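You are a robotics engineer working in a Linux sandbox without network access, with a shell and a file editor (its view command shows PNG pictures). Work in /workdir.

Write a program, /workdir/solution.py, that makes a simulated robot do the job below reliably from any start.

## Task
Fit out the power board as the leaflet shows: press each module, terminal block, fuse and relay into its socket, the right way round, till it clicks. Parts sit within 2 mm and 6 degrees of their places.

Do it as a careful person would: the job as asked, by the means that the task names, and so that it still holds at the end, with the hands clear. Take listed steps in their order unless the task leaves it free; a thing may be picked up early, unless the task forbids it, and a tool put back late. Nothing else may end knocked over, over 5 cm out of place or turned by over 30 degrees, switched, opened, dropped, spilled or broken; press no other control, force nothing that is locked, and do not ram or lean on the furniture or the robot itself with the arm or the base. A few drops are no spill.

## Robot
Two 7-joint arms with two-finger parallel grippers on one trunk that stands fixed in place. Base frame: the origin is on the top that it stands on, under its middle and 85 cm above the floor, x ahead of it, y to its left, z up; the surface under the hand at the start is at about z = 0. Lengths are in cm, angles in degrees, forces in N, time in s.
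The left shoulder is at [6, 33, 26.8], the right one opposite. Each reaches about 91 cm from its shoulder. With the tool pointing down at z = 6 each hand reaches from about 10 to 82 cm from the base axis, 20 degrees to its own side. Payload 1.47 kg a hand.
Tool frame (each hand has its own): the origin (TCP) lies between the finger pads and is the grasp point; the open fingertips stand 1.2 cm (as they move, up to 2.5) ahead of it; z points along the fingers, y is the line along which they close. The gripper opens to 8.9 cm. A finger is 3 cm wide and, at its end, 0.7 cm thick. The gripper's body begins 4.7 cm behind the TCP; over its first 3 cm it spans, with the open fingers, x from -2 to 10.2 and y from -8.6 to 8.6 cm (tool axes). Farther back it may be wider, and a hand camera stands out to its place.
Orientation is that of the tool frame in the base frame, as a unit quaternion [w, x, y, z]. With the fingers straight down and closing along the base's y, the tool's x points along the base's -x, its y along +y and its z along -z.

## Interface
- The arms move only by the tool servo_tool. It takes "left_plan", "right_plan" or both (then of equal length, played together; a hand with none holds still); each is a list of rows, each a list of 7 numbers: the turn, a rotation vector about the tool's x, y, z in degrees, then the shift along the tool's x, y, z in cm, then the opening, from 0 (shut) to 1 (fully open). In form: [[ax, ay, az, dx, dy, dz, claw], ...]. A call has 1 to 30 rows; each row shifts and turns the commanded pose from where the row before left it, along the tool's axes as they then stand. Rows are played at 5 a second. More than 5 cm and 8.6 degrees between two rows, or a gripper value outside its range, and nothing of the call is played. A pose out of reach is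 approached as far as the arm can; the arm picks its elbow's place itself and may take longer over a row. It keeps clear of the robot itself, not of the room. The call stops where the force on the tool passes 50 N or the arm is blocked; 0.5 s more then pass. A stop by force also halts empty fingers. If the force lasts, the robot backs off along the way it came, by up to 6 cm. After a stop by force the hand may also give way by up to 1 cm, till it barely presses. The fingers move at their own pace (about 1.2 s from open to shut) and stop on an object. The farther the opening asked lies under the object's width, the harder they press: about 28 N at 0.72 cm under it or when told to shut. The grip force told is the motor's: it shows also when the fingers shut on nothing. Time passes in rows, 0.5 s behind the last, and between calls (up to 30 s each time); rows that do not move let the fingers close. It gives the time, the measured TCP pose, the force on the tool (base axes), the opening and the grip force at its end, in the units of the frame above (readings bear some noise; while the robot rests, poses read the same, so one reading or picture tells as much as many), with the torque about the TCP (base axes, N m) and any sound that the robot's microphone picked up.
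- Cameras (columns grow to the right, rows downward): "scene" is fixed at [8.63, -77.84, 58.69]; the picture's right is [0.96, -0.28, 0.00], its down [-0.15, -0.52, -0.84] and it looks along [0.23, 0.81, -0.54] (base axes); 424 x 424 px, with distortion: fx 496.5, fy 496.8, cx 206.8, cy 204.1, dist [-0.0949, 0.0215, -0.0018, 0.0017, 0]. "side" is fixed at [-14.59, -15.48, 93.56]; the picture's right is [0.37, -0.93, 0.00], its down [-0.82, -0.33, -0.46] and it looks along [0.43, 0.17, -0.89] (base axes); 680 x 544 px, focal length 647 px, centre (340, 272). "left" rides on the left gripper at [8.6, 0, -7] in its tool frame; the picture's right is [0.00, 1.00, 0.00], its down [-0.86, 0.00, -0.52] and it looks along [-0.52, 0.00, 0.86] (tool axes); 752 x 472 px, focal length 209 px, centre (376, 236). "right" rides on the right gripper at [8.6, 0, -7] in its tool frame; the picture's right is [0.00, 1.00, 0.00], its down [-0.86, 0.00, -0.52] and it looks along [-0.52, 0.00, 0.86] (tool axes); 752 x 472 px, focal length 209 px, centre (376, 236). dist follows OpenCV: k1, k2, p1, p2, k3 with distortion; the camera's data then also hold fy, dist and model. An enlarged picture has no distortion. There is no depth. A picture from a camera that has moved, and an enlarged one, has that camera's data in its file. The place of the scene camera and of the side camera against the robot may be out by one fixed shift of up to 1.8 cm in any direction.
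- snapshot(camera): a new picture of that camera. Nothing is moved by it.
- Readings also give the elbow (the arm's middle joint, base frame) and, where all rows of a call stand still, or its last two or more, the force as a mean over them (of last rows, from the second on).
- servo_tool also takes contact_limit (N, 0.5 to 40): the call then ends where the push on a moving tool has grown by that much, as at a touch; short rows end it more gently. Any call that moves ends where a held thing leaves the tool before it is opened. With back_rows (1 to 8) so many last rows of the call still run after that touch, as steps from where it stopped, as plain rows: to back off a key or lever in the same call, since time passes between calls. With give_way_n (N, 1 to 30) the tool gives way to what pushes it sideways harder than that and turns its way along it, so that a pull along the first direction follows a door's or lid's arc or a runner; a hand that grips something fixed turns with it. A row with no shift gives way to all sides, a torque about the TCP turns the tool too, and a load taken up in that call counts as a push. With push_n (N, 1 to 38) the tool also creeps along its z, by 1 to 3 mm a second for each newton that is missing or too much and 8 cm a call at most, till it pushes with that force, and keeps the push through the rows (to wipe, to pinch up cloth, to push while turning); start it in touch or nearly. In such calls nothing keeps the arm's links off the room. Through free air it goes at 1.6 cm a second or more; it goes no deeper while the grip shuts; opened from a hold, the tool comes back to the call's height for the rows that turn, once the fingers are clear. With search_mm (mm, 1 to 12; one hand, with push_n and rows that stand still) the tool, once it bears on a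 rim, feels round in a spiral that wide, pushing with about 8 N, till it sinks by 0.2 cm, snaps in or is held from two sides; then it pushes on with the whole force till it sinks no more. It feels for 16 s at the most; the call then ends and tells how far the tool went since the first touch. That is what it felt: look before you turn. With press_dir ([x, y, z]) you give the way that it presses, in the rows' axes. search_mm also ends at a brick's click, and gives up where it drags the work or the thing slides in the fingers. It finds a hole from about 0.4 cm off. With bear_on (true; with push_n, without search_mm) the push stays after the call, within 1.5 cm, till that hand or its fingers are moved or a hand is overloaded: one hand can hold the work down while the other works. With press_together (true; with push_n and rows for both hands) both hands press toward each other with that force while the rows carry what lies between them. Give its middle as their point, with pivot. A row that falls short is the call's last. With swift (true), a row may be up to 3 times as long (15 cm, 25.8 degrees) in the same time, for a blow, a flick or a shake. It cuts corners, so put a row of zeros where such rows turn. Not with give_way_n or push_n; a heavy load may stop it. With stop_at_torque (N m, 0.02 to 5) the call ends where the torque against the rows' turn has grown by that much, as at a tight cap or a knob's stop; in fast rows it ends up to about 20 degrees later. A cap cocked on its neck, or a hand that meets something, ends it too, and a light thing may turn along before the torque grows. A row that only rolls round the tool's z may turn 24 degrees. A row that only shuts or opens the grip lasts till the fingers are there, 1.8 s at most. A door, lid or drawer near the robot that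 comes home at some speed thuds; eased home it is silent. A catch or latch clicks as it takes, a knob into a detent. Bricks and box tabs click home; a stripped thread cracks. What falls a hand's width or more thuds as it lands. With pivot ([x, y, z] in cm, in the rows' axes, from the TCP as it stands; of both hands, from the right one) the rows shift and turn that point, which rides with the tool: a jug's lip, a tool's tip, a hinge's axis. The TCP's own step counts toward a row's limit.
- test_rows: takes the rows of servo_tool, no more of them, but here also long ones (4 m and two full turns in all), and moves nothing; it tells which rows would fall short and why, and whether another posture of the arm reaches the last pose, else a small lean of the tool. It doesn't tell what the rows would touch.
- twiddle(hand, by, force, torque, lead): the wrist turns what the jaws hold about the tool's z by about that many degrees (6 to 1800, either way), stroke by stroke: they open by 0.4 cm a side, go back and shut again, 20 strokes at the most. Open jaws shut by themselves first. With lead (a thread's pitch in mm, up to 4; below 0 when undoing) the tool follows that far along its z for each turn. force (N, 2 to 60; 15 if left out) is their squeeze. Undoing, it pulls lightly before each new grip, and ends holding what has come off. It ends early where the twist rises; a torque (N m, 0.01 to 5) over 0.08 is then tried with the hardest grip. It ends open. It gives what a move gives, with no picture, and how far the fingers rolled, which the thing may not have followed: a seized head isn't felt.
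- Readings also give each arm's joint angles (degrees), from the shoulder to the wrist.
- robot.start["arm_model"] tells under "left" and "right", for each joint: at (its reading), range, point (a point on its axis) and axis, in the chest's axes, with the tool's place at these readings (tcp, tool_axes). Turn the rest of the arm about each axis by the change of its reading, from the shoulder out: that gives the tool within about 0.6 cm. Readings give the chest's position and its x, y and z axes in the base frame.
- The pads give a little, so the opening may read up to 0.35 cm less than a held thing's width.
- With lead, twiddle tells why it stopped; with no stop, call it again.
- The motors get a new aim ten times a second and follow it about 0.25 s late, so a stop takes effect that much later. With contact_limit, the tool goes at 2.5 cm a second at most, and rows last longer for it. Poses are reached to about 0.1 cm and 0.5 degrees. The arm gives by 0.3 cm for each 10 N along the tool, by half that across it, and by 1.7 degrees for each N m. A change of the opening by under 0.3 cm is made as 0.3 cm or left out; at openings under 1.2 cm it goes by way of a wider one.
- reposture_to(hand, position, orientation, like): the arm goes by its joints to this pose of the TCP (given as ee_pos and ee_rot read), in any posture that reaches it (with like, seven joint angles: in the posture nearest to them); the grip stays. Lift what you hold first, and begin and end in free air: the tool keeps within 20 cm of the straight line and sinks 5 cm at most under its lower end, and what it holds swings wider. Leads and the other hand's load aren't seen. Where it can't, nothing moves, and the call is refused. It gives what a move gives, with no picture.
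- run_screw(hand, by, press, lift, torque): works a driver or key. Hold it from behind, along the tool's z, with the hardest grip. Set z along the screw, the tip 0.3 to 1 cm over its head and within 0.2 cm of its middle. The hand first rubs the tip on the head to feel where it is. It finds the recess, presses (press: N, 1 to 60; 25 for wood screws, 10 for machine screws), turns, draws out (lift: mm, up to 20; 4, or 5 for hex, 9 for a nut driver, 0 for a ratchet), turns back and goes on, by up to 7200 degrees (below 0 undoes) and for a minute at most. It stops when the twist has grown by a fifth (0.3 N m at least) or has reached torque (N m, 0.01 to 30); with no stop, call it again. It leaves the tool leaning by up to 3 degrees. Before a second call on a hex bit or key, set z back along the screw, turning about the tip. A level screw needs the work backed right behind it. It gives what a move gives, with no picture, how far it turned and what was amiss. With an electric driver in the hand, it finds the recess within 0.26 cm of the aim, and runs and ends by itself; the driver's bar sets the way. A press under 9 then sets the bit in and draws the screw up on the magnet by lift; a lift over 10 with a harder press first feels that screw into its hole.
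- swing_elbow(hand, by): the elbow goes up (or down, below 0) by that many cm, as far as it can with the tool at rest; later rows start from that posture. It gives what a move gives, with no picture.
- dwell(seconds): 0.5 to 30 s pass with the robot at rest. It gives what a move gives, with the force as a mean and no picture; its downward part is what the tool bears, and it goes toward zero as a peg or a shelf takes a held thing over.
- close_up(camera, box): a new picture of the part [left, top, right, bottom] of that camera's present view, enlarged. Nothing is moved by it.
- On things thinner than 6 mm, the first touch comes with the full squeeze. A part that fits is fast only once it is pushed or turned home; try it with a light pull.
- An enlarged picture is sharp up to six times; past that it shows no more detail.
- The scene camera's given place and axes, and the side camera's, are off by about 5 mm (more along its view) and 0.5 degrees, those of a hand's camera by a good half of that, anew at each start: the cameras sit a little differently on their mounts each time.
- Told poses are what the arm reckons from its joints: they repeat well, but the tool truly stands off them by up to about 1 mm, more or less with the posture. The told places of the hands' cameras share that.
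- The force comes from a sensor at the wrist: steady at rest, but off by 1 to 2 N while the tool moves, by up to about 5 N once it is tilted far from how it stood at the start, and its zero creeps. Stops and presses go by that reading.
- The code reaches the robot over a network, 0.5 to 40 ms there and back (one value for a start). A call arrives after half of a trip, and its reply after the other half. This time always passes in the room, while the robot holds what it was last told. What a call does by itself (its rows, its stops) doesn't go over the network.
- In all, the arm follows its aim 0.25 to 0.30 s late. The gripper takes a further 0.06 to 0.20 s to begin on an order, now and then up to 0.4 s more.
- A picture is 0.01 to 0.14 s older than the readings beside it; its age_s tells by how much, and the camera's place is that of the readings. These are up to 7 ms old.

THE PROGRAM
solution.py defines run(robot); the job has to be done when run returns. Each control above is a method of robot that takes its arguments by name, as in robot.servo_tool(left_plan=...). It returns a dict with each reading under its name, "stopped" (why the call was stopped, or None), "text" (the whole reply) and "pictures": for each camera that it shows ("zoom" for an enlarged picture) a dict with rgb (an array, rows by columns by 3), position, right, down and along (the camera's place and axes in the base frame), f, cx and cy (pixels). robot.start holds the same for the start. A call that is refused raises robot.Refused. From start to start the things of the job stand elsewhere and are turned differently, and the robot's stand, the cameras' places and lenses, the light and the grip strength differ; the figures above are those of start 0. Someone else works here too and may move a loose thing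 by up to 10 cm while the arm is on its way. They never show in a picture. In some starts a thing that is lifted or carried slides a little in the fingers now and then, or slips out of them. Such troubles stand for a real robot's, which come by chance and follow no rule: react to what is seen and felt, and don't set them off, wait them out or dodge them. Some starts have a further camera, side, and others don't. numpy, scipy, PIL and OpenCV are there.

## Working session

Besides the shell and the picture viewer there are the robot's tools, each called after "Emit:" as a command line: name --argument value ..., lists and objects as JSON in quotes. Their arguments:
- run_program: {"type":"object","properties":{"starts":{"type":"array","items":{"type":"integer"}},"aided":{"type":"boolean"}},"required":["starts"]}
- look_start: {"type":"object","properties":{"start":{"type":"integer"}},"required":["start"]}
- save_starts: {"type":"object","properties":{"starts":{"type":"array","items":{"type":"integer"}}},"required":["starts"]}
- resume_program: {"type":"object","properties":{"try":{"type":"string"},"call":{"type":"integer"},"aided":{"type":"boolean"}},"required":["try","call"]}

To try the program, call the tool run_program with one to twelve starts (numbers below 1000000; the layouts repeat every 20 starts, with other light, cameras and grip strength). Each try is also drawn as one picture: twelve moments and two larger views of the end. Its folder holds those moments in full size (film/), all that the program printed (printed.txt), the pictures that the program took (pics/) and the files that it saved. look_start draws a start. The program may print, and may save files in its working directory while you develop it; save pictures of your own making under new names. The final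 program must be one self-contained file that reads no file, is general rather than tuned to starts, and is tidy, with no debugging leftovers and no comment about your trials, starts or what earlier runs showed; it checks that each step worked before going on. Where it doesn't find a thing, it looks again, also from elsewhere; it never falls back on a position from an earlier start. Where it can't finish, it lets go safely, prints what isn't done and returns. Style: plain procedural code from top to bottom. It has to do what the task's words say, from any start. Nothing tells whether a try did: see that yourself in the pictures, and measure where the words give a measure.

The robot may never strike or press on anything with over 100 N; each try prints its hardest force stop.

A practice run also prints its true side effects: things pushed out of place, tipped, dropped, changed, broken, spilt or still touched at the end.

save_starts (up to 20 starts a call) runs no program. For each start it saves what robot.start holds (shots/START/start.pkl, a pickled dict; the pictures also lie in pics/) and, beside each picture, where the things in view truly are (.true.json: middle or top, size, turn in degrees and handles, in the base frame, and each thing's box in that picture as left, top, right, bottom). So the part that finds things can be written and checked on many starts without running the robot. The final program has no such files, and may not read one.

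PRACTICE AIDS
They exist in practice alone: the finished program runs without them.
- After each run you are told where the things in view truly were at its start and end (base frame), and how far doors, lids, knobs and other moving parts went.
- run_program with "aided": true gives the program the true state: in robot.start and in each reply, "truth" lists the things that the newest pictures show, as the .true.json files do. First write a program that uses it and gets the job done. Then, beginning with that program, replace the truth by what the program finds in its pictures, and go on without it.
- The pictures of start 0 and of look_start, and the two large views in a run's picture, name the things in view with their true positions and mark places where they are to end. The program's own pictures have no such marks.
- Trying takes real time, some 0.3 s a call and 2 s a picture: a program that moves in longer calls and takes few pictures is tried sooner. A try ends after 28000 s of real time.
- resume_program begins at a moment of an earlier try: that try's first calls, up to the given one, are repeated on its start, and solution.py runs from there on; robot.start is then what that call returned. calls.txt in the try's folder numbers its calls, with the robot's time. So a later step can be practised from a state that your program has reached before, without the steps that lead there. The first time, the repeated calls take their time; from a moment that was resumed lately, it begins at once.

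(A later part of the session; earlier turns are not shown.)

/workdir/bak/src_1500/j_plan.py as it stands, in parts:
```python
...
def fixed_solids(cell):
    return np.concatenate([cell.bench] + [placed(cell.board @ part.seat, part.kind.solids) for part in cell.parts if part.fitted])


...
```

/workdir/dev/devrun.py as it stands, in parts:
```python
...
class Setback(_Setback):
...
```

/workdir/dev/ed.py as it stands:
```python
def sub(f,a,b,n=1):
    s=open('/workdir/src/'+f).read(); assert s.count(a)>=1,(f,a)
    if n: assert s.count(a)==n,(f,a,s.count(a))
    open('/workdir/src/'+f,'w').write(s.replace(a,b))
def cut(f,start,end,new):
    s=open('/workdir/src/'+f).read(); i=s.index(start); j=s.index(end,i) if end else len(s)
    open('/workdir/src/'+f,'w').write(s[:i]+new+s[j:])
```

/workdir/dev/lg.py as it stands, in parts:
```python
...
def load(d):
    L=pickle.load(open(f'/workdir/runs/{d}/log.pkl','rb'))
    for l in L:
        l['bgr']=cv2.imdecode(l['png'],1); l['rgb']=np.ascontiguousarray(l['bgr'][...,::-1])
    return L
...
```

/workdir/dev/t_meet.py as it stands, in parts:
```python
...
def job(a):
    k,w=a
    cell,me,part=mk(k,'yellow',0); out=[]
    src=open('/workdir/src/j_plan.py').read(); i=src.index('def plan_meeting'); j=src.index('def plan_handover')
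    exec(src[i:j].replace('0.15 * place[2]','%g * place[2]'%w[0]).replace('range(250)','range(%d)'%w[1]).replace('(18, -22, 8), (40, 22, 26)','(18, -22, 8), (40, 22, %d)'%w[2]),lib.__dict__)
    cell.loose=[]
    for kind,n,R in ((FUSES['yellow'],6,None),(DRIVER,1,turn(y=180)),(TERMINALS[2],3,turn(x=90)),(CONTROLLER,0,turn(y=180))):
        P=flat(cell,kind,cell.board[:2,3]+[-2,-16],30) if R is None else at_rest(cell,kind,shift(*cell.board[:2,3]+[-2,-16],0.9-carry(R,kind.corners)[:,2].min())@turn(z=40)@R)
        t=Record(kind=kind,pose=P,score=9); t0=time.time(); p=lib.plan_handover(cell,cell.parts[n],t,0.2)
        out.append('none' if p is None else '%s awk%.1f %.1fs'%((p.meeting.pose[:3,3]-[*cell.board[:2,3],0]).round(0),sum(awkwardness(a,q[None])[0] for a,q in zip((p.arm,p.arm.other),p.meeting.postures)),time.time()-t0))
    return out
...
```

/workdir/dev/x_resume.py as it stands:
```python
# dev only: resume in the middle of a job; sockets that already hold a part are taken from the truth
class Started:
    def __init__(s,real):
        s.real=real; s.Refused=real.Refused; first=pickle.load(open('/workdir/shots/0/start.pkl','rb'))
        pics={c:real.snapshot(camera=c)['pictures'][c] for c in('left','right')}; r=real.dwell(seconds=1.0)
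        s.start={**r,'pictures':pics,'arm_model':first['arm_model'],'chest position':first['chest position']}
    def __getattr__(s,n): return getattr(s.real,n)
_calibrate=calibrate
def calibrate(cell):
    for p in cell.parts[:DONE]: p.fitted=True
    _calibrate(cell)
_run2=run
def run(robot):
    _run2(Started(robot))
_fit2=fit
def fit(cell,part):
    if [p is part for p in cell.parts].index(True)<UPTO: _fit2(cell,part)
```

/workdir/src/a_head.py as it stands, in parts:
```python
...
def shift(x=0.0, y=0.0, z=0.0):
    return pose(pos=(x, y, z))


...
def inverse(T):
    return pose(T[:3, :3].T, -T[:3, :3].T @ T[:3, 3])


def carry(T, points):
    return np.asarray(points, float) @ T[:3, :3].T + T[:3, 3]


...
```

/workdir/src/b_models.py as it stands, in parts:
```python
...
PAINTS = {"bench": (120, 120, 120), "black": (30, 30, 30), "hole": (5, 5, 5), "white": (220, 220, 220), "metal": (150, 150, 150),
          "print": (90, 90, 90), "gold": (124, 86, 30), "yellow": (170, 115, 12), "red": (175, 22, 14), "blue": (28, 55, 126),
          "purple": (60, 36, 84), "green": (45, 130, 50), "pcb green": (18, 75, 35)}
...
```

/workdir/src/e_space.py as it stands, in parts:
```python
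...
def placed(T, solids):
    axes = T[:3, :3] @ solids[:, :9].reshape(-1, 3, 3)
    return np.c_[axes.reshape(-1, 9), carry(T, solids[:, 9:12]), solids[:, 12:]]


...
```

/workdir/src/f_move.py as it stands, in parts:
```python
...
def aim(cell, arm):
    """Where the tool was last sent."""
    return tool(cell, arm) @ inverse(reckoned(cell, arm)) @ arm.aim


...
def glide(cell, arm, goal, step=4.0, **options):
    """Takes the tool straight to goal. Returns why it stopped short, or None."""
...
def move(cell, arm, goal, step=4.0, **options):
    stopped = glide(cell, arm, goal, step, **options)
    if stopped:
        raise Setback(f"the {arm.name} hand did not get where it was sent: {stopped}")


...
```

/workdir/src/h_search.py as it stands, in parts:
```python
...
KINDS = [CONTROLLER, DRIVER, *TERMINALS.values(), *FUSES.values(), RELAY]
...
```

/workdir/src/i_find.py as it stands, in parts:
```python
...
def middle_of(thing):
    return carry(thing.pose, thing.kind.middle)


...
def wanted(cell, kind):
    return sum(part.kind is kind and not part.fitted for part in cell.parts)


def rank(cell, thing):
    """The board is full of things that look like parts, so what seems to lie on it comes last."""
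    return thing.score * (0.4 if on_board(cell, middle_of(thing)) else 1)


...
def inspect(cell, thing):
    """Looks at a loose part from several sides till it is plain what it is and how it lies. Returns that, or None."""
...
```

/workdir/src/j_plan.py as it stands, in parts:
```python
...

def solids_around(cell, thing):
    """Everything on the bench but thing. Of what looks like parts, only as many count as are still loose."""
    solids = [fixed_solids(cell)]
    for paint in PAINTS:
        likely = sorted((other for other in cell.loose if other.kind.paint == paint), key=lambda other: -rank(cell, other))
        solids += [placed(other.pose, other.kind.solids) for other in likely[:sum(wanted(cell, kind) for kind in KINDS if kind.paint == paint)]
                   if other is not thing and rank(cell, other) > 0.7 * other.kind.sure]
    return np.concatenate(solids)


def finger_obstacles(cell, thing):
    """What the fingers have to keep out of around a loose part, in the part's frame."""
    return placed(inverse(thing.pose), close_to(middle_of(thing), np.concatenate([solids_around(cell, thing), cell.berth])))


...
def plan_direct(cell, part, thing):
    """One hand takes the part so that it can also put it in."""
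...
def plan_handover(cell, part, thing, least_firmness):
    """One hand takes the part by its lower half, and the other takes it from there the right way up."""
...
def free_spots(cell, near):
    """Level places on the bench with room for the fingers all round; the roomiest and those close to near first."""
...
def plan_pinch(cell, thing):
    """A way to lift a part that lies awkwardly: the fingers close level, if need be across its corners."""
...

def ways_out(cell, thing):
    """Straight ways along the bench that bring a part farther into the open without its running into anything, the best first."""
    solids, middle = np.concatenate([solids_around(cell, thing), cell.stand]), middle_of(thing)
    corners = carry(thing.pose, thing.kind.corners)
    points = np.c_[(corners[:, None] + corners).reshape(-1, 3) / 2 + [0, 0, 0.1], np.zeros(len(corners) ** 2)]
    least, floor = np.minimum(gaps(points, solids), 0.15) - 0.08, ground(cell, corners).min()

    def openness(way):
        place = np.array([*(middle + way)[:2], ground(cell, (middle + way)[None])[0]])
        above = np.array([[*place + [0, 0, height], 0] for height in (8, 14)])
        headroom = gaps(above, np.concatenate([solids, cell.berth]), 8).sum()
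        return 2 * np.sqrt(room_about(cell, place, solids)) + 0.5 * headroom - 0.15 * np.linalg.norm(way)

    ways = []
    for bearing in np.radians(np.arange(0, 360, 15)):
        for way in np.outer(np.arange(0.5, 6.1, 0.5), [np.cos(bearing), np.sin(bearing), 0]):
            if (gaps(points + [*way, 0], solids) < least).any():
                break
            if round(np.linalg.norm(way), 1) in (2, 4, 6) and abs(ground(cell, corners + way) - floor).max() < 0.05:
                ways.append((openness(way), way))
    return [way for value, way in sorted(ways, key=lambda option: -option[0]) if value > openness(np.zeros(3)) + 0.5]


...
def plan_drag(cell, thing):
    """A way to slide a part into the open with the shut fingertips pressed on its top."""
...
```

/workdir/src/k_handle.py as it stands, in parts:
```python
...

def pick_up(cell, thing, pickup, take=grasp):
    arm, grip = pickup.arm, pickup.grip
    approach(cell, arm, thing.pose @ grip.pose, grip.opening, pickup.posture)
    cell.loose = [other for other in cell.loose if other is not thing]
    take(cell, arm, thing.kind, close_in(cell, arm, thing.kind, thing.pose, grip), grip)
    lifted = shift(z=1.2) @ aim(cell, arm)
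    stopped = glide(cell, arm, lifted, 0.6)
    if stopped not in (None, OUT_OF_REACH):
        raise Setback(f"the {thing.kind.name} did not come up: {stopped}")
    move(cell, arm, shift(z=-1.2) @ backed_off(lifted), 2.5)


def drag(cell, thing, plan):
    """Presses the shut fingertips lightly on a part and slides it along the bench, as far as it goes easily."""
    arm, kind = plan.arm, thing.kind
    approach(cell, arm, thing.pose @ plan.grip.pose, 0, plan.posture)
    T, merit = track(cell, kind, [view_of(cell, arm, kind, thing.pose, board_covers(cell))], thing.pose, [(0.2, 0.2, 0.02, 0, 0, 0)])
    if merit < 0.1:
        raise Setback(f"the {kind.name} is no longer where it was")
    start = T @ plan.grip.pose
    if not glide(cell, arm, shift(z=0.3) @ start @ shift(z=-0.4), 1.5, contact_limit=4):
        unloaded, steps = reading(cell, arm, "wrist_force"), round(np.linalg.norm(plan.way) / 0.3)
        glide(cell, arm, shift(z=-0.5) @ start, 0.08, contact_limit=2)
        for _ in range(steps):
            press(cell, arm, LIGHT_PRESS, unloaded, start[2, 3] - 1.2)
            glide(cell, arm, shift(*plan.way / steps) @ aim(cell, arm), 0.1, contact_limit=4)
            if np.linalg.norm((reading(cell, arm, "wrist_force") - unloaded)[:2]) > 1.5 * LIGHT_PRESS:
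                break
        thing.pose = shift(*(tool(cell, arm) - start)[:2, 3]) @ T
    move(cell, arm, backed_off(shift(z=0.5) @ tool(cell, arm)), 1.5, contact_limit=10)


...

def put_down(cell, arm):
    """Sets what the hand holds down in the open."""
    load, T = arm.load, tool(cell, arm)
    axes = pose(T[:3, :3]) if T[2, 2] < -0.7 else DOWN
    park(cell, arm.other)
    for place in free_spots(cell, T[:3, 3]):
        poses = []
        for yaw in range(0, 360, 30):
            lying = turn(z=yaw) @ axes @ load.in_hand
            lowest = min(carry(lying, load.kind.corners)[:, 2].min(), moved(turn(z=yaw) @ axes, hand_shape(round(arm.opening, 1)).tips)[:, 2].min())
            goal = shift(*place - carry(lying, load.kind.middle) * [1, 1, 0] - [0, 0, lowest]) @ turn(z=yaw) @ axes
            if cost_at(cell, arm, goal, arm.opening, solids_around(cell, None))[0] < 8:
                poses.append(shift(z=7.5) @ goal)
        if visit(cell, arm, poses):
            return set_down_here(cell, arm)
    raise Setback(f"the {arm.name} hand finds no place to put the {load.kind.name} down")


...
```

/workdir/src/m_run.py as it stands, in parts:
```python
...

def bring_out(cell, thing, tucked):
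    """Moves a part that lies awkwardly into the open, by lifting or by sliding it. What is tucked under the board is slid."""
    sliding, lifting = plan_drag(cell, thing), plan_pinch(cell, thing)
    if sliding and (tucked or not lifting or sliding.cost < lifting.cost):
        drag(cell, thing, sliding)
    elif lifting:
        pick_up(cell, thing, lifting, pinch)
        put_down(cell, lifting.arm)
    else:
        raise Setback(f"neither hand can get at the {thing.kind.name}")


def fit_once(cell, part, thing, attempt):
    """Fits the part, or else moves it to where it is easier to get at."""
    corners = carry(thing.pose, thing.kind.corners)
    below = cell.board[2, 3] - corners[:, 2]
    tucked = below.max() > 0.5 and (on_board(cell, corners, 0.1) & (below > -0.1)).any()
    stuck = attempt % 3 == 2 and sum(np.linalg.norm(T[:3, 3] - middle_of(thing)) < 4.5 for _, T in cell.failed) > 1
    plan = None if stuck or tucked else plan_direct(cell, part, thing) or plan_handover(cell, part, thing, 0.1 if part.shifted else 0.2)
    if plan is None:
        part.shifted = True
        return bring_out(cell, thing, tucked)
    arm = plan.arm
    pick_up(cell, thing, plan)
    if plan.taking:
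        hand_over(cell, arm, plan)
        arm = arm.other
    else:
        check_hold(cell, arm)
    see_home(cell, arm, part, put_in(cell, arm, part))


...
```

```bash
cd /workdir; sed -n '60,150p' runs/030_start101/dev.txt | grep -v "swing<\|route\|pose_in plug\|pose_in blue" | cut -c1-175 | head -70; python3 - <<'EOF'
import pickle
L=pickle.load(open('/workdir/runs/030_start101/log.pkl','rb'))
last={}
for k,l in enumerate(L):
    for t in l['truth'] or []:
        if any(w in t['name'] for w in('red blade','power board')) and 'leaf' not in t['name']:
            v=(t['centre'],t.get('tilt'),t.get('yaw'))
            if last.get(t['name'])!=v: print(k,l['call'],t['name'],v); last[t['name']]=v
EOF
```

```text
   track track<drag v [25] sup 0.41 d(tool) [ 0.   -0.03 -0.  ] [0. 0. 0.]
#87 t635.7 drag<bring_out<fit_once l {'contact_limit': 4} [29.6   7.18  5.2 ] F [ 0.  -0.1 -0.1] w 0.0 g 21.3  
#88 t638.9 drag<bring_out<fit_once l {'contact_limit': 2} [29.57  7.25  4.48] F [0.2 0.2 0.5] w 0.0 g 21.6 stopped in row 13 (left hand): the force on the tool changed by as m
#89 t639.6 press<drag<bring_out l  [29.57  7.25  4.47] F [-0.2  1.   3.1] w 0.0 g 21.8  
#90 t640.4 press<drag<bring_out l  [29.58  7.25  4.46] F [-2.2  1.2  6.5] w 0.0 g 22.0  
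#91 t642.2 drag<bring_out<fit_once l {'contact_limit': 4} [29.51  7.4   4.4 ] F [-0.3  0.6  1.3] w 0.0 g 21.7 stopped in row 4 (left hand): the force on the tool changed by as
#92 t642.9 press<drag<bring_out l  [29.51  7.39  4.39] F [-1.   2.2  6.6] w 0.0 g 21.2  
#93 t644.3 drag<bring_out<fit_once l {'contact_limit': 4} [29.36  7.7   4.29] F [0.2 0.6 0.7] w 0.0 g 21.8  
#94 t645.1 press<drag<bring_out l  [29.36  7.68  4.28] F [-0.5  0.8  2.9] w 0.0 g 22.3  
#95 t645.8 press<drag<bring_out l  [29.36  7.67  4.27] F [-1.2  2.4  6.7] w 0.0 g 22.2  
#96 t647.3 drag<bring_out<fit_once l {'contact_limit': 4} [29.32  7.72  4.27] F [-0.5  0.8  3.7] w 0.0 g 22.0 stopped in row 4 (left hand): the force on the tool changed by as
#97 t648.1 press<drag<bring_out l  [29.32  7.71  4.26] F [-1.1  1.8  6.9] w 0.0 g 21.6  
#98 t649.7 drag<bring_out<fit_once l {'contact_limit': 4} [29.32  7.72  4.27] F [-0.3  1.   3.8] w 0.0 g 21.9 stopped in row 4 (left hand): the force on the tool changed by as
#99 t650.5 press<drag<bring_out l  [29.32  7.71  4.26] F [-1.6  3.  10. ] w 0.0 g 22.0  
#100 t652.0 drag<bring_out<fit_once l {'contact_limit': 4} [29.32  7.71  4.27] F [-0.4  0.9  3.9] w 0.0 g 21.9 stopped in row 4 (left hand): the force on the tool changed by a
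#101 t652.8 press<drag<bring_out l  [29.32  7.7   4.26] F [-1.6  3.1 10.1] w 0.0 g 22.0  
#102 t654.3 drag<bring_out<fit_once l {'contact_limit': 4} [29.3   7.74  4.26] F [-0.3  0.1  1.1] w 0.0 g 21.9 stopped in row 4 (left hand): the force on the tool changed by a
#103 t655.1 press<drag<bring_out l  [29.3   7.73  4.26] F [-0.8  1.   3.5] w 0.0 g 21.7  
#104 t655.8 press<drag<bring_out l  [29.3   7.73  4.25] F [-1.3  2.1  6.8] w 0.0 g 22.3  
#105 t657.7 drag<bring_out<fit_once l {'contact_limit': 4} [29.2   7.8   4.25] F [-0.3  0.6  4.1] w 0.0 g 22.1 stopped in row 4 (left hand): the force on the tool changed by a
#106 t659.1 drag<bring_out<fit_once l {'contact_limit': 4} [29.08  8.12  4.12] F [ 0.1 -0.3 -0.3] w 0.0 g 21.3  
#107 t659.9 press<drag<bring_out l  [29.11  8.1   3.98] F [ 0.  -0.2 -0.2] w 0.0 g 22.5  
#108 t660.6 press<drag<bring_out l  [29.13  8.11  3.8 ] F [0.3 1.6 1.1] w 0.0 g 22.2  
#109 t661.4 press<drag<bring_out l  [29.13  8.13  3.75] F [0.2 1.7 1.7] w 0.0 g 22.8  
#110 t662.1 press<drag<bring_out l  [29.13  8.14  3.74] F [-0.1  1.9  3.3] w 0.0 g 21.9  
#111 t662.9 press<drag<bring_out l  [29.13  8.15  3.74] F [1.1 0.6 2.9] w 0.0 g 21.7  
#112 t663.6 press<drag<bring_out l  [29.13  8.14  3.74] F [-0.9  3.   7.4] w 0.0 g 22.2  
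#113 t665.1 drag<bring_out<fit_once l {'contact_limit': 4} [29.13  8.15  3.74] F [-0.2  1.7  3.7] w 0.0 g 22.3 stopped in row 4 (left hand): the force on the tool changed by a
#114 t665.9 press<drag<bring_out l  [29.13  8.14  3.74] F [-1.6  4.1 10.4] w 0.0 g 22.5  
#115 t667.4 drag<bring_out<fit_once l {'contact_limit': 4} [29.13  8.14  3.74] F [-0.3  1.7  4. ] w 0.0 g 22.7 stopped in row 4 (left hand): the force on the tool changed by a
#116 t668.3 drag<bring_out<fit_once l {'contact_limit': 4} [29.13  8.14  3.74] F [-0.2  1.8  3.9] w 0.0 g 21.9 stopped in row 2 (left hand): the force on the tool changed by a
#117 t669.1 press<drag<bring_out l  [29.14  8.14  3.74] F [-2.9  3.  10.5] w 0.0 g 22.3  
#118 t670.6 drag<bring_out<fit_once l {'contact_limit': 4} [29.11  8.16  3.74] F [0.2 0.2 0.6] w 0.0 g 22.3 stopped in row 4 (left hand): the force on the tool changed by as m
#119 t671.4 press<drag<bring_out l  [29.11  8.16  3.74] F [-0.2  1.3  3.5] w 0.0 g 22.2  
#120 t672.1 press<drag<bring_out l  [29.11  8.15  3.73] F [-0.9  2.5  7. ] w 0.0 g 21.3  
#121 t673.7 drag<bring_out<fit_once l {'contact_limit': 4} [29.07  8.24  3.71] F [-0.7  0.9  3.9] w 0.0 g 22.2 stopped in row 4 (left hand): the force on the tool changed by a
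#122 t677.7 drag<bring_out<fit_once l {'contact_limit': 10} [29.03  5.67 11.65] F [ 0.1 -0.1 -0.4] w 0.0 g 20.9  
   pose_in red blade fuse [27] [29.8   7.06  0.92] tilt 91 score 5.2 merit 0.23 lead 0.3
   pose_in red blade fuse [28, 29] [29.51  6.44  1.54] tilt 114 score 7.4 merit 0.31 lead 2.5
PLAN plan_drag right ax1 w0.00/0.0 f0.40 tip [ 1.22 -0.37  1.68] z [-0.72 -0.09  0.68] cost -11.1 [-2.    3.46  0.  ] 2.2s
PLAN plan_pinch none 4.5s
#136 t709.4 set_fingers<approach<drag r  [ 27.58 -57.93  30.41] F [-0.7 -0.2  0.3] w 0.0 g 20.3  
   track track<drag v [30] sup 0.40 d(tool) [0.04 0.01 0.02] [0. 0. 0.]
#141 t717.7 drag<bring_out<fit_once r {'contact_limit': 4} [29.51  7.23  5.02] F [-0.4 -0.4  0.2] w 0.0 g 20.2  
#142 t720.5 drag<bring_out<fit_once r {'contact_limit': 2} [29.43  7.31  4.42] F [-0.3  0.3  0.6] w 0.0 g 20.8 stopped in row 11 (right hand): the force on the tool changed by
#143 t721.2 press<drag<bring_out r  [29.47  7.28  4.4 ] F [-1.2  0.7  3.2] w 0.0 g 20.4  
#144 t722.0 press<drag<bring_out r  [29.48  7.32  4.37] F [-1.3 -0.5  5.3] w 0.0 g 19.9  
#145 t723.3 drag<bring_out<fit_once r {'contact_limit': 4} [29.37  7.55  4.29] F [0.9 0.3 2.5] w 0.0 g 20.5  
#146 t724.1 press<drag<bring_out r  [29.33  7.56  4.27] F [ 0.3 -0.1  3.6] w 0.0 g 20.5  
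#147 t724.8 press<drag<bring_out r  [29.33  7.57  4.25] F [-0.5 -0.8  5.6] w 0.0 g 20.4  
#148 t726.4 drag<bring_out<fit_once r {'contact_limit': 4} [29.28  7.7   4.22] F [-0.6 -1.   4.4] w 0.0 g 21.5 stopped in row 4 (right hand): the force on the tool changed by 
#149 t728.1 drag<bring_out<fit_once r {'contact_limit': 4} [29.2   7.79  4.21] F [-0.2 -1.   4. ] w 0.0 g 22.2 stopped in row 4 (right hand): the force on the tool changed by 
#150 t728.8 press<drag<bring_out r  [29.2  7.8  4.2] F [-0.5 -1.7  6.3] w 0.0 g 22.4  
#151 t730.6 drag<bring_out<fit_once r {'contact_limit': 4} [29.15  7.81  4.2 ] F [-0.4 -1.2  4.4] w 0.0 g 21.9 stopped in row 4 (right hand): the force on the tool changed by 
#152 t731.5 drag<bring_out<fit_once r {'contact_limit': 4} [29.17  7.8   4.2 ] F [-0.1 -1.   4.3] w 0.0 g 22.2 stopped in row 2 (right hand): the force on the tool changed by 
#153 t732.7 drag<bring_out<fit_once r {'contact_limit': 4} [29.16  7.81  4.2 ] F [-0.7 -1.2  4.8] w 0.0 g 22.2 stopped in row 3 (right hand): the force on the tool changed by 
#154 t733.8 drag<bring_out<fit_once r {'contact_limit': 4} [29.15  7.81  4.2 ] F [-0.2 -1.4  4.6] w 0.0 g 22.1 stopped in row 3 (right hand): the force on the tool changed by 
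#155 t734.9 drag<bring_out<fit_once r {'contact_limit': 4} [29.15  7.81  4.2 ] F [-0.9 -1.2  4.8] w 0.0 g 22.0 stopped in row 3 (right hand): the force on the tool changed by 
#156 t736.0 drag<bring_out<fit_once r {'contact_limit': 4} [29.13  7.81  4.21] F [-0.5 -1.6  4.7] w 0.0 g 22.3 stopped in row 3 (right hand): the force on the tool changed by 
#157 t736.9 drag<bring_out<fit_once r {'contact_limit': 4} [29.13  7.84  4.21] F [-1.2 -0.5  5. ] w 0.0 g 22.5 stopped in row 2 (right hand): the force on the tool changed by 
#158 t737.8 drag<bring_out<fit_once r {'contact_limit': 4} [29.13  7.86  4.21] F [-0.5 -0.6  4.2] w 0.0 g 22.0 stopped in row 2 (right hand): the force on the tool changed by 
#159 t738.5 press<drag<bring_out r  [29.17  7.85  4.18] F [-0.8 -1.6  6.7] w 0.0 g 22.2  
#160 t739.6 drag<bring_out<fit_once r {'contact_limit': 4} [29.17  7.86  4.18] F [-0.4 -1.   4.6] w 0.0 g 22.1 stopped in row 3 (right hand): the force on the tool changed by 
#161 t740.6 drag<bring_out<fit_once r {'contact_limit': 4} [29.16  7.88  4.18] F [-0.4 -1.   5.2] w 0.0 g 22.0 stopped in row 3 (right hand): the force on the tool changed by 
#162 t744.7 drag<bring_out<fit_once r {'contact_limit': 10} [29.9   5.23 12.15] F [-0.4 -0.7 -0.1] w 0.0 g 20.2  
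   pose_in red blade fuse [31, 32] [29.52  6.57  1.49] tilt 109 score 6.9 merit 0.26 lead 1.8
   pose_in red blade fuse [31, 32, 33] [29.51  6.56  1.51] tilt 111 score 12.2 merit 0.31 lead 3.6
PLAN plan_drag right ax1 w0.00/0.0 f0.39 tip [-1.44 -0.    1.5 ] z [ 0.56 -0.01  0.83] cost -9.7 [-2.    3.46  0.  ] 2.2s
PLAN plan_pinch none 4.5s
#172 t762.1 set_fingers<approach<drag r  [21.09  5.49 10.96] F [-0.4  0.1  0.4] w 0.0 g 21.0  
0 4 red blade fuse ([29.6, 6.1, 1.5], 90, 3.0)
0 4 power board ([27.8, -3.1, 2.1], 0, -90.0)
26 125 red blade fuse ([29.6, 6.4, 1.5], 113, 0.0)
31 165 red blade fuse ([29.6, 6.5, 1.5], 112, 0.0)
35 212 red blade fuse ([29.5, 6.5, 1.5], 113, 0.0)
35 212 power board ([27.8, -3.0, 2.1], 0, -90.0)
39 254 red blade fuse ([29.5, 6.5, 1.5], 112, 0.0)
43 299 red blade fuse ([29.5, 6.6, 1.5], 111, 0.0)
46 342 red blade fuse ([29.6, 6.6, 1.5], 111, 0.0)
49 380 red blade fuse ([29.6, 6.6, 1.5], 112, 0.0)
61 505 red blade fuse ([29.6, 6.9, 1.3], 99, -3.0)
61 505 power board ([27.8, -2.9, 2.1], 0, -90.0)
66 542 power board ([27.8, -3.0, 2.1], 0, -90.0)
70 598 red blade fuse ([29.6, 6.9, 1.3], 99, 0.0)
70 598 power board ([27.8, -2.9, 2.1], 0, -90.0)
103 913 red blade fuse ([29.7, 7.0, 1.3], 99, 4.0)
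106 953 red blade fuse ([29.6, 6.9, 1.3], 99, 0.0)
109 996 red blade fuse ([29.7, 6.9, 1.3], 99, 0.0)
112 1035 red blade fuse ([29.7, 7.0, 1.3], 99, -1.0)
116 1083 red blade fuse ([29.7, 7.0, 1.3], 99, 0.0)
116 1083 power board ([27.8, -2.8, 2.1], 0, -90.0)
122 1170 red blade fuse ([29.6, 7.0, 1.3], 99, 0.0)
135 1305 red blade fuse ([29.6, 7.1, 1.3], 99, 2.0)
```

```bash
cd /workdir; python3 - <<'EOF'
exec(open('/workdir/dev/ed.py').read())
sub('k_handle.py','''            glide(cell, arm, shift(*plan.way / steps) @ aim(cell, arm), 0.1, contact_limit=4)
''','''            glide(cell, arm, shift(*plan.way / steps) @ aim(cell, arm), 0.15)
''')
sub('k_handle.py','''def pick_up(cell, thing, pickup, take=grasp):
''','''def way_from_under(cell, thing):
    """How a part that is tucked under the board's edge has to be drawn out before it can come up; no way at all for any other."""
    corners, edge = carry(inverse(cell.board) @ thing.pose, thing.kind.corners), np.array([6.0, 9.3])
    under = corners[(corners[:, 2] < 0.1) & (abs(corners[:, :2]) < edge).all(1), :2]
    if corners[:, 2].min() > -0.5 or not len(under):
        return np.zeros(3)
    depth = (edge - abs(under)).max(0)
    return cell.board[:3, depth.argmin()] * np.sign(under[0, depth.argmin()]) * (depth.min() + 0.4)


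def pick_up(cell, thing, pickup, take=grasp):
    """Goes to a loose part, takes it and lifts it clear of the bench."""
''')
sub('k_handle.py','''    lifted = shift(z=1.2) @ aim(cell, arm)
''','''    if way_from_under(cell, thing).any():
        move(cell, arm, shift(*way_from_under(cell, thing)) @ aim(cell, arm), 0.2, contact_limit=6)
    lifted = shift(z=1.2) @ aim(cell, arm)
''')
cut('j_plan.py','def solids_around(cell, thing):','def finger_obstacles','''def others_than(cell, thing):
    """The other loose parts. Of what looks like parts, only as many count as are still to be fitted."""
    others = []
    for paint in PAINTS:
        likely = sorted((other for other in cell.loose if other.kind.paint == paint), key=lambda other: -rank(cell, other))
        count = sum(wanted(cell, kind) for kind in KINDS if kind.paint == paint)
        others += [other for other in likely[:count] if other is not thing and rank(cell, other) > 0.7 * other.kind.sure]
    return others


def solids_around(cell, thing):
    """Everything on the bench but thing."""
    return np.concatenate([fixed_solids(cell)] + [placed(other.pose, other.kind.solids) for other in others_than(cell, thing)])


''')
cut('m_run.py','def bring_out(cell','    arm = plan.arm\n','''def carry_off(cell, thing, pinching):
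    pick_up(cell, thing, pinching, pinch)
    put_down(cell, pinching.arm)


def make_room(cell, thing):
    """Moves the nearest of the parts that crowd another one into the open. Returns whether there was one to move."""
    distances = [(np.linalg.norm(middle_of(other) - middle_of(thing)), other) for other in others_than(cell, thing)]
    for distance, other in sorted(distances, key=lambda pair: pair[0]):
        other = distance < 9 and inspect(cell, other)
        pinching = other and plan_pinch(cell, other)
        if pinching:
            carry_off(cell, other, pinching)
            return True
    return False


def bring_out(cell, thing, stuck):
    """Makes a part that lies awkwardly easier to get at: lifts or slides it into the open, or moves its neighbour."""
    pinching, tucked = plan_pinch(cell, thing), way_from_under(cell, thing).any()
    sliding = None if pinching and tucked else plan_drag(cell, thing)
    if pinching and not (sliding and sliding.cost < pinching.cost):
        return carry_off(cell, thing, pinching)
    if (tucked or stuck or not sliding) and make_room(cell, thing):
        return
    if not sliding:
        raise Setback(f"neither hand can get at the {thing.kind.name}")
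    drag(cell, thing, sliding)


def fit_once(cell, part, thing, attempt):
    """Fits the part, or else makes it easier to get at."""
    stuck = attempt % 3 == 2 and sum(np.linalg.norm(T[:3, 3] - middle_of(thing)) < 4.5 for _, T in cell.failed) > 1
    plan = None if stuck else plan_direct(cell, part, thing) or plan_handover(cell, part, thing, 0.1 if part.shifted else 0.2)
    if plan is None:
        part.shifted = True
        return bring_out(cell, thing, stuck)
''')
EOF
echo "DONE=4;UPTO=5;ATTEMPTS=6" > dev/x_done.py; ./mk.sh devlog.py devrun.py x_done.py x_resume.py | grep -v "unused local"
```

```text
2280 solution.py
imports
undefined: set() unused: {'terminal_blocks', 'edge_colour', 'inner', 'fuse_blocks'}
```

Emit:
resume_program --try "026_start101" --call 376 --aided true

```text
start 101: the program ran to its end; ended at 1037 s after 323 calls; force stops 0; side effects: none; picture: runs/031_start101/film.png
truly, at the start (base frame, cm): plug-in relay middle [29.6, 14.4, 2.7], turned -161.0 degrees; plug-in relay middle [32.7, 9.5, 2.7], turned -103.0 degrees; red blade fuse middle [25.4, 17.1, 1.1], turned -14.0 degrees; blue blade fuse middle [23.0, 10.6, 2.2], turned -90.0 degrees; yellow blade fuse middle [25.0, 28.3, 0.2], turned 28.0 degrees; small terminal block middle [16.9, -26.1, 0.6], turned 30.0 degrees; large terminal block middle [24.9, -15.8, 1.9], turned -17.0 degrees; driver module middle [34.4, -23.1, 1.9], turned 19.0 degrees; controller module middle [28.0, -19.2, 1.6], turned -87.0 degrees; power board leaflet middle [48.1, -0.7, 13.3], turned -90.0 degrees; fifth-lowest-row seventh-from-left drawer middle [66.9, -14.9, 26.2], slid to 0.0 (shut 0.0, open 11.8); fifth-lowest-row sixth-from-left drawer middle [66.9,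 -9.0, 26.2], slid to 0.0 (shut 0.0, open 11.8); fourth-lowest-row seventh-from-left drawer middle [66.9, -14.9, 21.7], slid to 0.0 (shut 0.0, open 11.8); breadboard middle [65.0, -17.9, 34.5], turned -96.0 degrees; nuts drawer middle [66.9, -14.9, 30.7], slid to 0.0 (shut 0.0, open 11.8); fourth-lowest-row sixth-from-left drawer middle [66.9, -9.0, 21.7], slid to 0.0 (shut 0.0, open 11.8)
truly, at the end (base frame, cm): plug-in relay middle [29.6, 14.4, 2.7], turned -161.0 degrees; plug-in relay middle [30.9, -19.0, 2.7], turned -13.0 degrees; red blade fuse middle [27.0, 3.9, 3.3], turned -90.0 degrees; blue blade fuse middle [30.8, 18.9, 1.1], turned -89.0 degrees; yellow blade fuse middle [25.0, 28.3, 0.2], turned 28.0 degrees; small terminal block middle [23.4, 2.6, 3.2], turned -90.0 degrees; large terminal block middle [23.4, -4.2, 3.2], turned -90.0 degrees; driver module middle [31.0, -6.0, 3.3], turned -90.0 degrees; controller module middle [29.3, -10.2, 3.0], turned -90.0 degrees; alcohol dispenser dish middle [25.0, 75.0, 10.0], slid to -0.0 (shut 0.0, open 0.7); servo horn middle [29.9, 42.8, 7.1], turned to -0.0 degrees (shut -92.0, open 92.0); practice board middle [27.0, 54.0, 0.8], turned -86.0 degrees; three-way terminal block middle [32.8, 56.5, 0.7], turned -62.0 degrees; servo angle dial middle [24.1, 43.8, 3.9], turned to -0.0 degrees (shut -90.0, open 90.0); jumper wire middle [27.0, 62.9, 0.2], turned -15.0 degrees; alcohol dispenser middle [25.0, 75.0, 4.4], turned -90.0 degrees
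truly, parts that move: fifth-lowest-row seventh-from-left drawer slides from 0 (shut) to 118 (open) mm: 0 at the start, 0 to 0 on the way, 0 at the end; fifth-lowest-row sixth-from-left drawer slides from 0 (shut) to 118 (open) mm: 0 at the start, 0 to 0 on the way, 0 at the end; fourth-lowest-row seventh-from-left drawer slides from 0 (shut) to 118 (open) mm: 0 at the start, 0 to 0 on the way, 0 at the end; nuts drawer slides from 0 (shut) to 118 (open) mm: 0 at the start, 0 to 0 on the way, 0 at the end; fourth-lowest-row sixth-from-left drawer slides from 0 (shut) to 118 (open) mm: 0 at the start, 0 to 0 on the way, 0 at the end; alcohol dispenser dish slides from 0 (shut) to 7 (open) mm: -0 at the start, -0 to -0 on the way, -0 at the end; servo horn turns from -92 (shut) to 92 (open) degrees: -0 at the start, -0 to -0 on the way, -0 at the end; servo angle dial turns from -90 (shut) to 90 (open) degrees: -0 at the start, -0 to -0 on the way, -0 at the end
Not done: blue blade fuse, yellow blade fuse, plug-in relay, plug-in relay
t 1036.7 calls 320
```

```bash
cd /workdir; grep -E "SETBACK|PLAN|EXC|WRONG|===== [a-z]|pick_up<|pinch<|set_down" runs/031_start101/dev.txt | grep -v "swing<\|close_in\|approach" | cut -c1-190; cat > dev/hist.py <<'EOF'
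import pickle,sys
L=pickle.load(open(f'/workdir/runs/{sys.argv[1]}/log.pkl','rb'))
last={}
for k,l in enumerate(L):
    for t in l['truth'] or []:
        if any(w in t['name'] for w in sys.argv[2:]) and 'leaf' not in t['name']:
            v=(t['centre'],t.get('tilt'),t.get('yaw'))
            if last.get(t['name'])!=v: print(k,l['call'],t['name'],v); last[t['name']]=v
EOF
python3 dev/hist.py 031_start101 'red blade' 'power board' 'blue blade'
```

```text
===== red blade fuse t 599.4 call 66
PLAN plan_direct none 0.5s
PLAN plan_handover none 0.7s
PLAN plan_pinch none 4.0s
PLAN plan_drag left ax1 w0.00/0.0 f0.41 tip [-0.64 -0.1   2.36] z [ 0.96 -0.02  0.29] cost -11.8 [-2.    3.46  0.  ] 1.9s
PLAN plan_pinch right ax0 w2.78/4.0 f0.93 tip [-0.    0.04 -0.6 ] z [-0.    0.05 -1.  ] cost -27.2  3.8s
#107 t669.1 slide_over<pinch<pick_up r {'contact_limit': 3} [32.75  9.3   3.92] F [-0.6  0.1  0.5] w 4.0 g 0.0  
#108 t670.5 set_fingers<pinch<pick_up r  [32.75  9.3   3.92] F [-0.4 -0.4  0.6] w 2.81 g 15.7  
#109 t671.4 pick_up<carry_off<make_room r  [32.74  9.36  5.09] F [-0.7 -0.2 -0.3] w 2.81 g 14.4  
#110 t672.6 pick_up<carry_off<make_room r  [32.69  8.96 11.4 ] F [-0.6 -0.3  0.1] w 2.81 g 15.0  
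#112 t680.1 set_down_here<put_down<carry_off r {'contact_limit': 4} [ 30.99 -19.08   4.78] F [-0.7  0.   0.2] w 2.81 g 15.7  
#113 t683.3 set_down_here<put_down<carry_off r {'contact_limit': 2} [ 30.94 -19.06   3.9 ] F [-0.2 -0.3  0.5] w 2.81 g 15.1 stopped in row 13 (right hand): the force on the tool changed by a
#115 t688.2 open_and_leave<set_down_here<put_down r {'contact_limit': 10} [ 31.34 -19.21  11.87] F [-0.4  0.1  0.3] w 3.96 g 0.0  
PLAN plan_direct none 0.6s
PLAN plan_handover none 0.7s
PLAN plan_pinch none 4.0s
PLAN plan_drag left ax1 w0.00/0.0 f0.42 tip [0.74 0.1  2.31] z [-0.93  0.03  0.36] cost -11.9 [4.24 4.24 0.  ] 2.4s
PLAN plan_pinch right ax0 w0.51/1.7 f0.80 tip [ 0.  0. -0.] z [ 0.  0. -1.] cost -23.5  2.9s
#152 t754.5 slide_over<pinch<pick_up r {'contact_limit': 3} [23.06 10.57  4.42] F [-0.3  0.4  0.2] w 1.68 g 0.2  
#153 t755.9 set_fingers<pinch<pick_up r  [23.05 10.56  4.41] F [-0.9  0.   0. ] w 0.48 g 26.1  
#154 t756.8 pick_up<carry_off<make_room r  [23.06 10.52  5.6 ] F [-0.7  0.  -0.1] w 0.48 g 26.6  
#155 t758.0 pick_up<carry_off<make_room r  [23.04 10.53 11.91] F [-0.6 -0.2  0.2] w 0.48 g 25.9  
#157 t764.1 set_down_here<put_down<carry_off r {'contact_limit': 4} [27.85 10.93  4.85] F [-0.5  0.1  0.4] w 0.48 g 26.8  
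#158 t766.9 set_down_here<put_down<carry_off r {'contact_limit': 2} [27.89 10.92  4.08] F [-0.8 -0.2  0.7] w 0.48 g 26.3 stopped in row 11 (right hand): the force on the tool changed by as m
#160 t771.8 open_and_leave<set_down_here<put_down r {'contact_limit': 10} [27.85 10.94 12.1 ] F [-0.5  0.   0. ] w 1.68 g 0.1  
PLAN plan_direct none 0.6s
PLAN plan_handover none 0.8s
PLAN plan_pinch none 5.2s
PLAN plan_drag left ax1 w0.00/0.0 f0.42 tip [0.69 0.09 2.34] z [-0.95  0.02  0.33] cost -11.9 [4.24 4.24 0.  ] 2.2s
PLAN plan_pinch right ax2 w1.90/3.1 f0.59 tip [ 0.21 -0.55  0.29] z [ 1.    0.   -0.05] cost -16.3  4.1s
#200 t848.5 slide_over<pinch<pick_up r {'contact_limit': 3} [28.83 10.35  3.73] F [-1.2  0.5 -0.4] w 3.08 g 0.2  
#201 t850.9 slide_over<pinch<pick_up r {'contact_limit': 2} [28.83 10.38  3.4 ] F [-1.1  0.6  0.8] w 3.08 g 0.0 stopped in row 9 (right hand): the force on the tool changed by as much as was
#202 t852.1 set_fingers<pinch<pick_up r  [28.81 10.39  3.44] F [-0.8  0.4  0.8] w 1.92 g 15.6  
#203 t853.2 pick_up<carry_off<make_room r  [28.82 10.36  4.6 ] F [-0.7  0.1  0.1] w 1.92 g 15.5  
#204 t854.4 pick_up<carry_off<make_room r  [28.83 10.34 10.91] F [-1.3  0.5  0.2] w 1.88 g 15.9  
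#206 t860.5 set_down_here<put_down<carry_off r {'contact_limit': 4} [30.87 18.4   4.26] F [-0.7  0.2  0.3] w 1.88 g 15.7  
#207 t863.7 set_down_here<put_down<carry_off r {'contact_limit': 2} [30.83 18.37  3.44] F [-0.9  0.3  0.9] w 1.88 g 16.2 stopped in row 13 (right hand): the force on the tool changed by as m
#209 t868.6 open_and_leave<set_down_here<put_down r {'contact_limit': 10} [30.87 18.42 11.49] F [-0.9  0.3  0.4] w 3.12 g 0.0  
PLAN plan_direct none 0.6s
PLAN plan_handover none 0.8s
PLAN plan_pinch right ax1 w1.90/2.4 f0.24 tip [ 0.33 -0.    2.11] z [ 1.   -0.   -0.03] cost -6.9  4.2s
#238 t919.9 slide_over<pinch<pick_up r {'contact_limit': 3} [29.57  7.95  3.99] F [-1.   0.8  0.4] w 2.44 g 0.1  
#239 t921.9 slide_over<pinch<pick_up r {'contact_limit': 2} [29.57  7.93  3.8 ] F [-1.   0.4  0.7] w 2.44 g 0.1 stopped in row 7 (right hand): the force on the tool changed by as much as was
#240 t923.2 set_fingers<pinch<pick_up r  [29.56  7.93  3.81] F [-0.8  0.1  0.7] w 1.92 g 15.8  
#241 t925.4 pick_up<carry_off<bring_out r {'contact_limit': 6} [29.56  9.44  3.82] F [-0.9  0.1  0. ] w 1.92 g 15.9  
#242 t926.4 pick_up<carry_off<bring_out r  [29.58  9.43  4.98] F [-0.8  0.2  0.1] w 1.92 g 15.8  
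#243 t927.5 pick_up<carry_off<bring_out r  [29.52  9.39 11.32] F [-0.6  0.1  0. ] w 1.92 g 15.5  
#246 t936.6 set_down_here<put_down<carry_off r {'contact_limit': 4} [ 31.7  -33.83   3.32] F [-1.   0.5  0.3] w 1.92 g 15.5  
#247 t939.6 set_down_here<put_down<carry_off r {'contact_limit': 2} [ 31.7  -33.91   2.57] F [-0.8  0.4  0.9] w 1.92 g 15.6 stopped in row 13 (right hand): the force on the tool changed by a
#249 t945.0 open_and_leave<set_down_here<put_down r {'contact_limit': 10} [ 31.66 -33.9   10.58] F [-0.8  0.4  0.2] w 3.12 g 0.1  
PLAN plan_direct none 0.4s
PLAN plan_handover left ax1 w1.86/3.1 f0.28 tip [ 0.15  0.   -1.04] z [ 1.    0.   -0.05] cost -11.9  3.2s 
#270 t978.4 pick_up<fit_once<fit l  [ 28.39 -34.14   3.75] F [ 0.2 -0.3 -0.2] w 1.84 g 27.8  
#271 t979.6 pick_up<fit_once<fit l  [ 28.32 -34.09   9.99] F [ 0.4  0.  -0.5] w 1.84 g 28.6  
0 4 red blade fuse ([29.6, 6.1, 1.5], 90, 3.0)
0 4 blue blade fuse ([23.0, 10.6, 2.2], 0, -90.0)
0 4 power board ([27.8, -3.1, 2.1], 0, -90.0)
42 167 blue blade fuse ([28.8, 10.9, 1.1], 87, -90.0)
52 215 blue blade fuse ([30.8, 18.9, 1.1], 87, -89.0)
59 252 red blade fuse ([29.9, -34.0, 0.2], 87, -87.0)
63 273 red blade fuse ([29.8, -34.0, 7.7], 87, -87.0)
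64 278 red blade fuse ([22.3, -20.8, 11.0], 73, -133.0)
68 292 red blade fuse ([22.3, -20.7, 11.0], 73, -133.0)
69 300 red blade fuse ([27.1, 3.9, 9.8], 0, -90.0)
71 304 red blade fuse ([27.1, 4.0, 5.1], 0, -90.0)
```

```bash
cd /workdir; python3 - <<'EOF'
exec(open('/workdir/dev/ed.py').read())
cut('m_run.py','def carry_off(cell','def bring_out(cell','''def make_room(cell, thing):
    """Moves a neighbour that keeps the fingers from a part well away from it. Returns whether there was one to move."""
    other = in_the_way(cell, thing)
    other = other and inspect(cell, other)
    pinching = other and plan_pinch(cell, other)
    if pinching:
        pick_up(cell, other, pinching, pinch)
        put_down(cell, pinching.arm, [middle_of(thing)])
    return bool(pinching)


''')
sub('m_run.py','''        return carry_off(cell, thing, pinching)
''','''        pick_up(cell, thing, pinching, pinch)
        return put_down(cell, pinching.arm)
''')
sub('k_handle.py','''def put_down(cell, arm):
    """Sets what the hand holds down in the open."""''','''def put_down(cell, arm, keep_from=()):
    """Sets what the hand holds down in the open, well away from the places keep_from."""''')
sub('k_handle.py','''    for place in free_spots(cell, T[:3, 3]):
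''','''    for place in [place for place in free_spots(cell, T[:3, 3]) if all(np.linalg.norm(place - other) > 12 for other in keep_from)]:
''')
sub('j_plan.py','''def ways_out(cell, thing):''','''def in_the_way(cell, thing):
    """The nearest of the fewest neighbours without which a part could be pinched, or None."""
    distances = [(np.linalg.norm(middle_of(other) - middle_of(thing)), other) for other in others_than(cell, thing)]
    near = [other for distance, other in sorted(distances, key=lambda pair: pair[0])[:3] if distance < 12]
    for some in [some for count in (1, 2, 3) for some in itertools.combinations(near, count)]:
        rest = [other for other in cell.loose if all(other is not gone for gone in some)]
        if plan_pinch(Record(**{**vars(cell), "loose": rest}), thing):
            return some[0]
    return None


def ways_out(cell, thing):''')
EOF
echo "DONE=5;UPTO=6;ATTEMPTS=6" > dev/x_done.py; ./mk.sh devlog.py devrun.py x_done.py x_resume.py | grep -v "unused local"
```

```text
2286 solution.py
imports
undefined: set() unused: {'inner', 'edge_colour', 'fuse_blocks', 'terminal_blocks'}
```

Emit:
resume_program --try "026_start102" --call 317 --aided true

```text
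start 102: the program ran to its end; ended at 665 s after 206 calls; force stops 1, the hardest at 60 N; side effects: none; picture: runs/032_start102/film.png
truly, at the start (base frame, cm): plug-in relay middle [27.1, 18.6, 1.8], turned 125.0 degrees; plug-in relay middle [30.7, 2.7, 2.7], turned -57.0 degrees; red blade fuse middle [23.0, 4.8, 2.2], turned -90.0 degrees; blue blade fuse middle [17.5, 0.2, 0.2], turned 154.0 degrees; yellow blade fuse middle [18.8, 13.1, 0.2], turned -171.0 degrees; small terminal block middle [17.3, -27.1, 1.0], turned 107.0 degrees; large terminal block middle [23.0, -27.8, 1.9], turned -85.0 degrees; driver module middle [33.4, -33.4, 1.9], turned -175.0 degrees; controller module middle [31.2, -27.8, 1.6], turned -96.0 degrees; micro servo middle [62.4, 10.9, 21.1], turned -55.0 degrees; micro servo middle [65.8, 10.8, 21.1], turned -98.0 degrees; fifth-lowest-row far-left drawer middle [66.9, 10.8, 26.2], slid to 0.0 (shut 0.0, open 11.8); relays drawer middle [66.9, 10.8, 30.7], slid to 0.0 (shut 0.0, open 11.8); fourth-lowest-row far-left drawer middle [66.9, 10.8, 21.7], slid to 0.0 (shut 0.0, open 11.8); fifth-lowest-row second-from-left drawer middle [66.9, 4.9, 26.2], slid to 0.0 (shut 0.0, open 11.8); terminals drawer middle [66.9, 4.9, 30.7], slid to 0.0 (shut 0.0, open 11.8)
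truly, at the end (base frame, cm): plug-in relay middle [27.1, 18.6, 1.8], turned 125.0 degrees; plug-in relay middle [30.7, 2.7, 2.7], turned -57.0 degrees; red blade fuse middle [27.1, -6.0, 3.2], turned -90.0 degrees; blue blade fuse middle [27.1, -9.2, 3.2], turned -90.0 degrees; yellow blade fuse middle [18.8, 13.1, 0.2], turned -171.0 degrees; small terminal block middle [23.5, -7.4, 3.2], turned -90.0 degrees; large terminal block middle [23.5, -14.2, 3.2], turned -90.0 degrees; driver module middle [31.1, -16.0, 3.3], turned -90.0 degrees; controller module middle [29.3, -20.2, 3.0], turned -90.0 degrees; jumper wire middle [26.9, 52.9, 0.2], turned -15.0 degrees; jumper wire middle [22.9, 50.1, 0.2], turned -55.0 degrees; practice board middle [27.0, 44.0, 0.8], turned -86.0 degrees; three-way terminal block middle [32.8, 46.5, 0.7], turned -62.0 degrees; servo horn middle [29.9, 32.8, 7.1], turned to -0.0 degrees (shut -92.0, open 92.0); servo angle dial middle [24.1, 33.8, 3.9], turned to -0.0 degrees (shut -90.0, open 90.0); jumper wire middle [20.6, 37.8, 0.2], turned 50.0 degrees
truly, parts that move: fifth-lowest-row far-left drawer slides from 0 (shut) to 118 (open) mm: 0 at the start, 0 to 2 on the way, 2 at the end; relays drawer slides from 0 (shut) to 118 (open) mm: 0 at the start, 0 to 0 on the way, 0 at the end; fourth-lowest-row far-left drawer slides from 0 (shut) to 118 (open) mm: 0 at the start, 0 to 1.4 on the way, 1.4 at the end; fifth-lowest-row second-from-left drawer slides from 0 (shut) to 118 (open) mm: 0 at the start, 0 to 2.4 on the way, 2.4 at the end; terminals drawer slides from 0 (shut) to 118 (open) mm: 0 at the start, 0 to 0 on the way, 0 at the end; boards drawer slides from 0 (shut) to 118 (open) mm: 0 at the start, 0 to 0 on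 the way, 0 at the end; proto drawer slides from 0 (shut) to 118 (open) mm: 0 at the start, 0 to 3.4 on the way, 3.4 at the end; nuts drawer slides from 0 (shut) to 118 (open) mm: 0 at the start, 0 to 0 on the way, 0 at the end
Setback while looking over the bench: the left arm was stopped on its way: stopped (left hand): the force on the tool passed its limit at 60 N (the readings are from after the stop); the commanded pose is now the measured one
Not done: yellow blade fuse, plug-in relay, plug-in relay
t 665.1 calls 203
```

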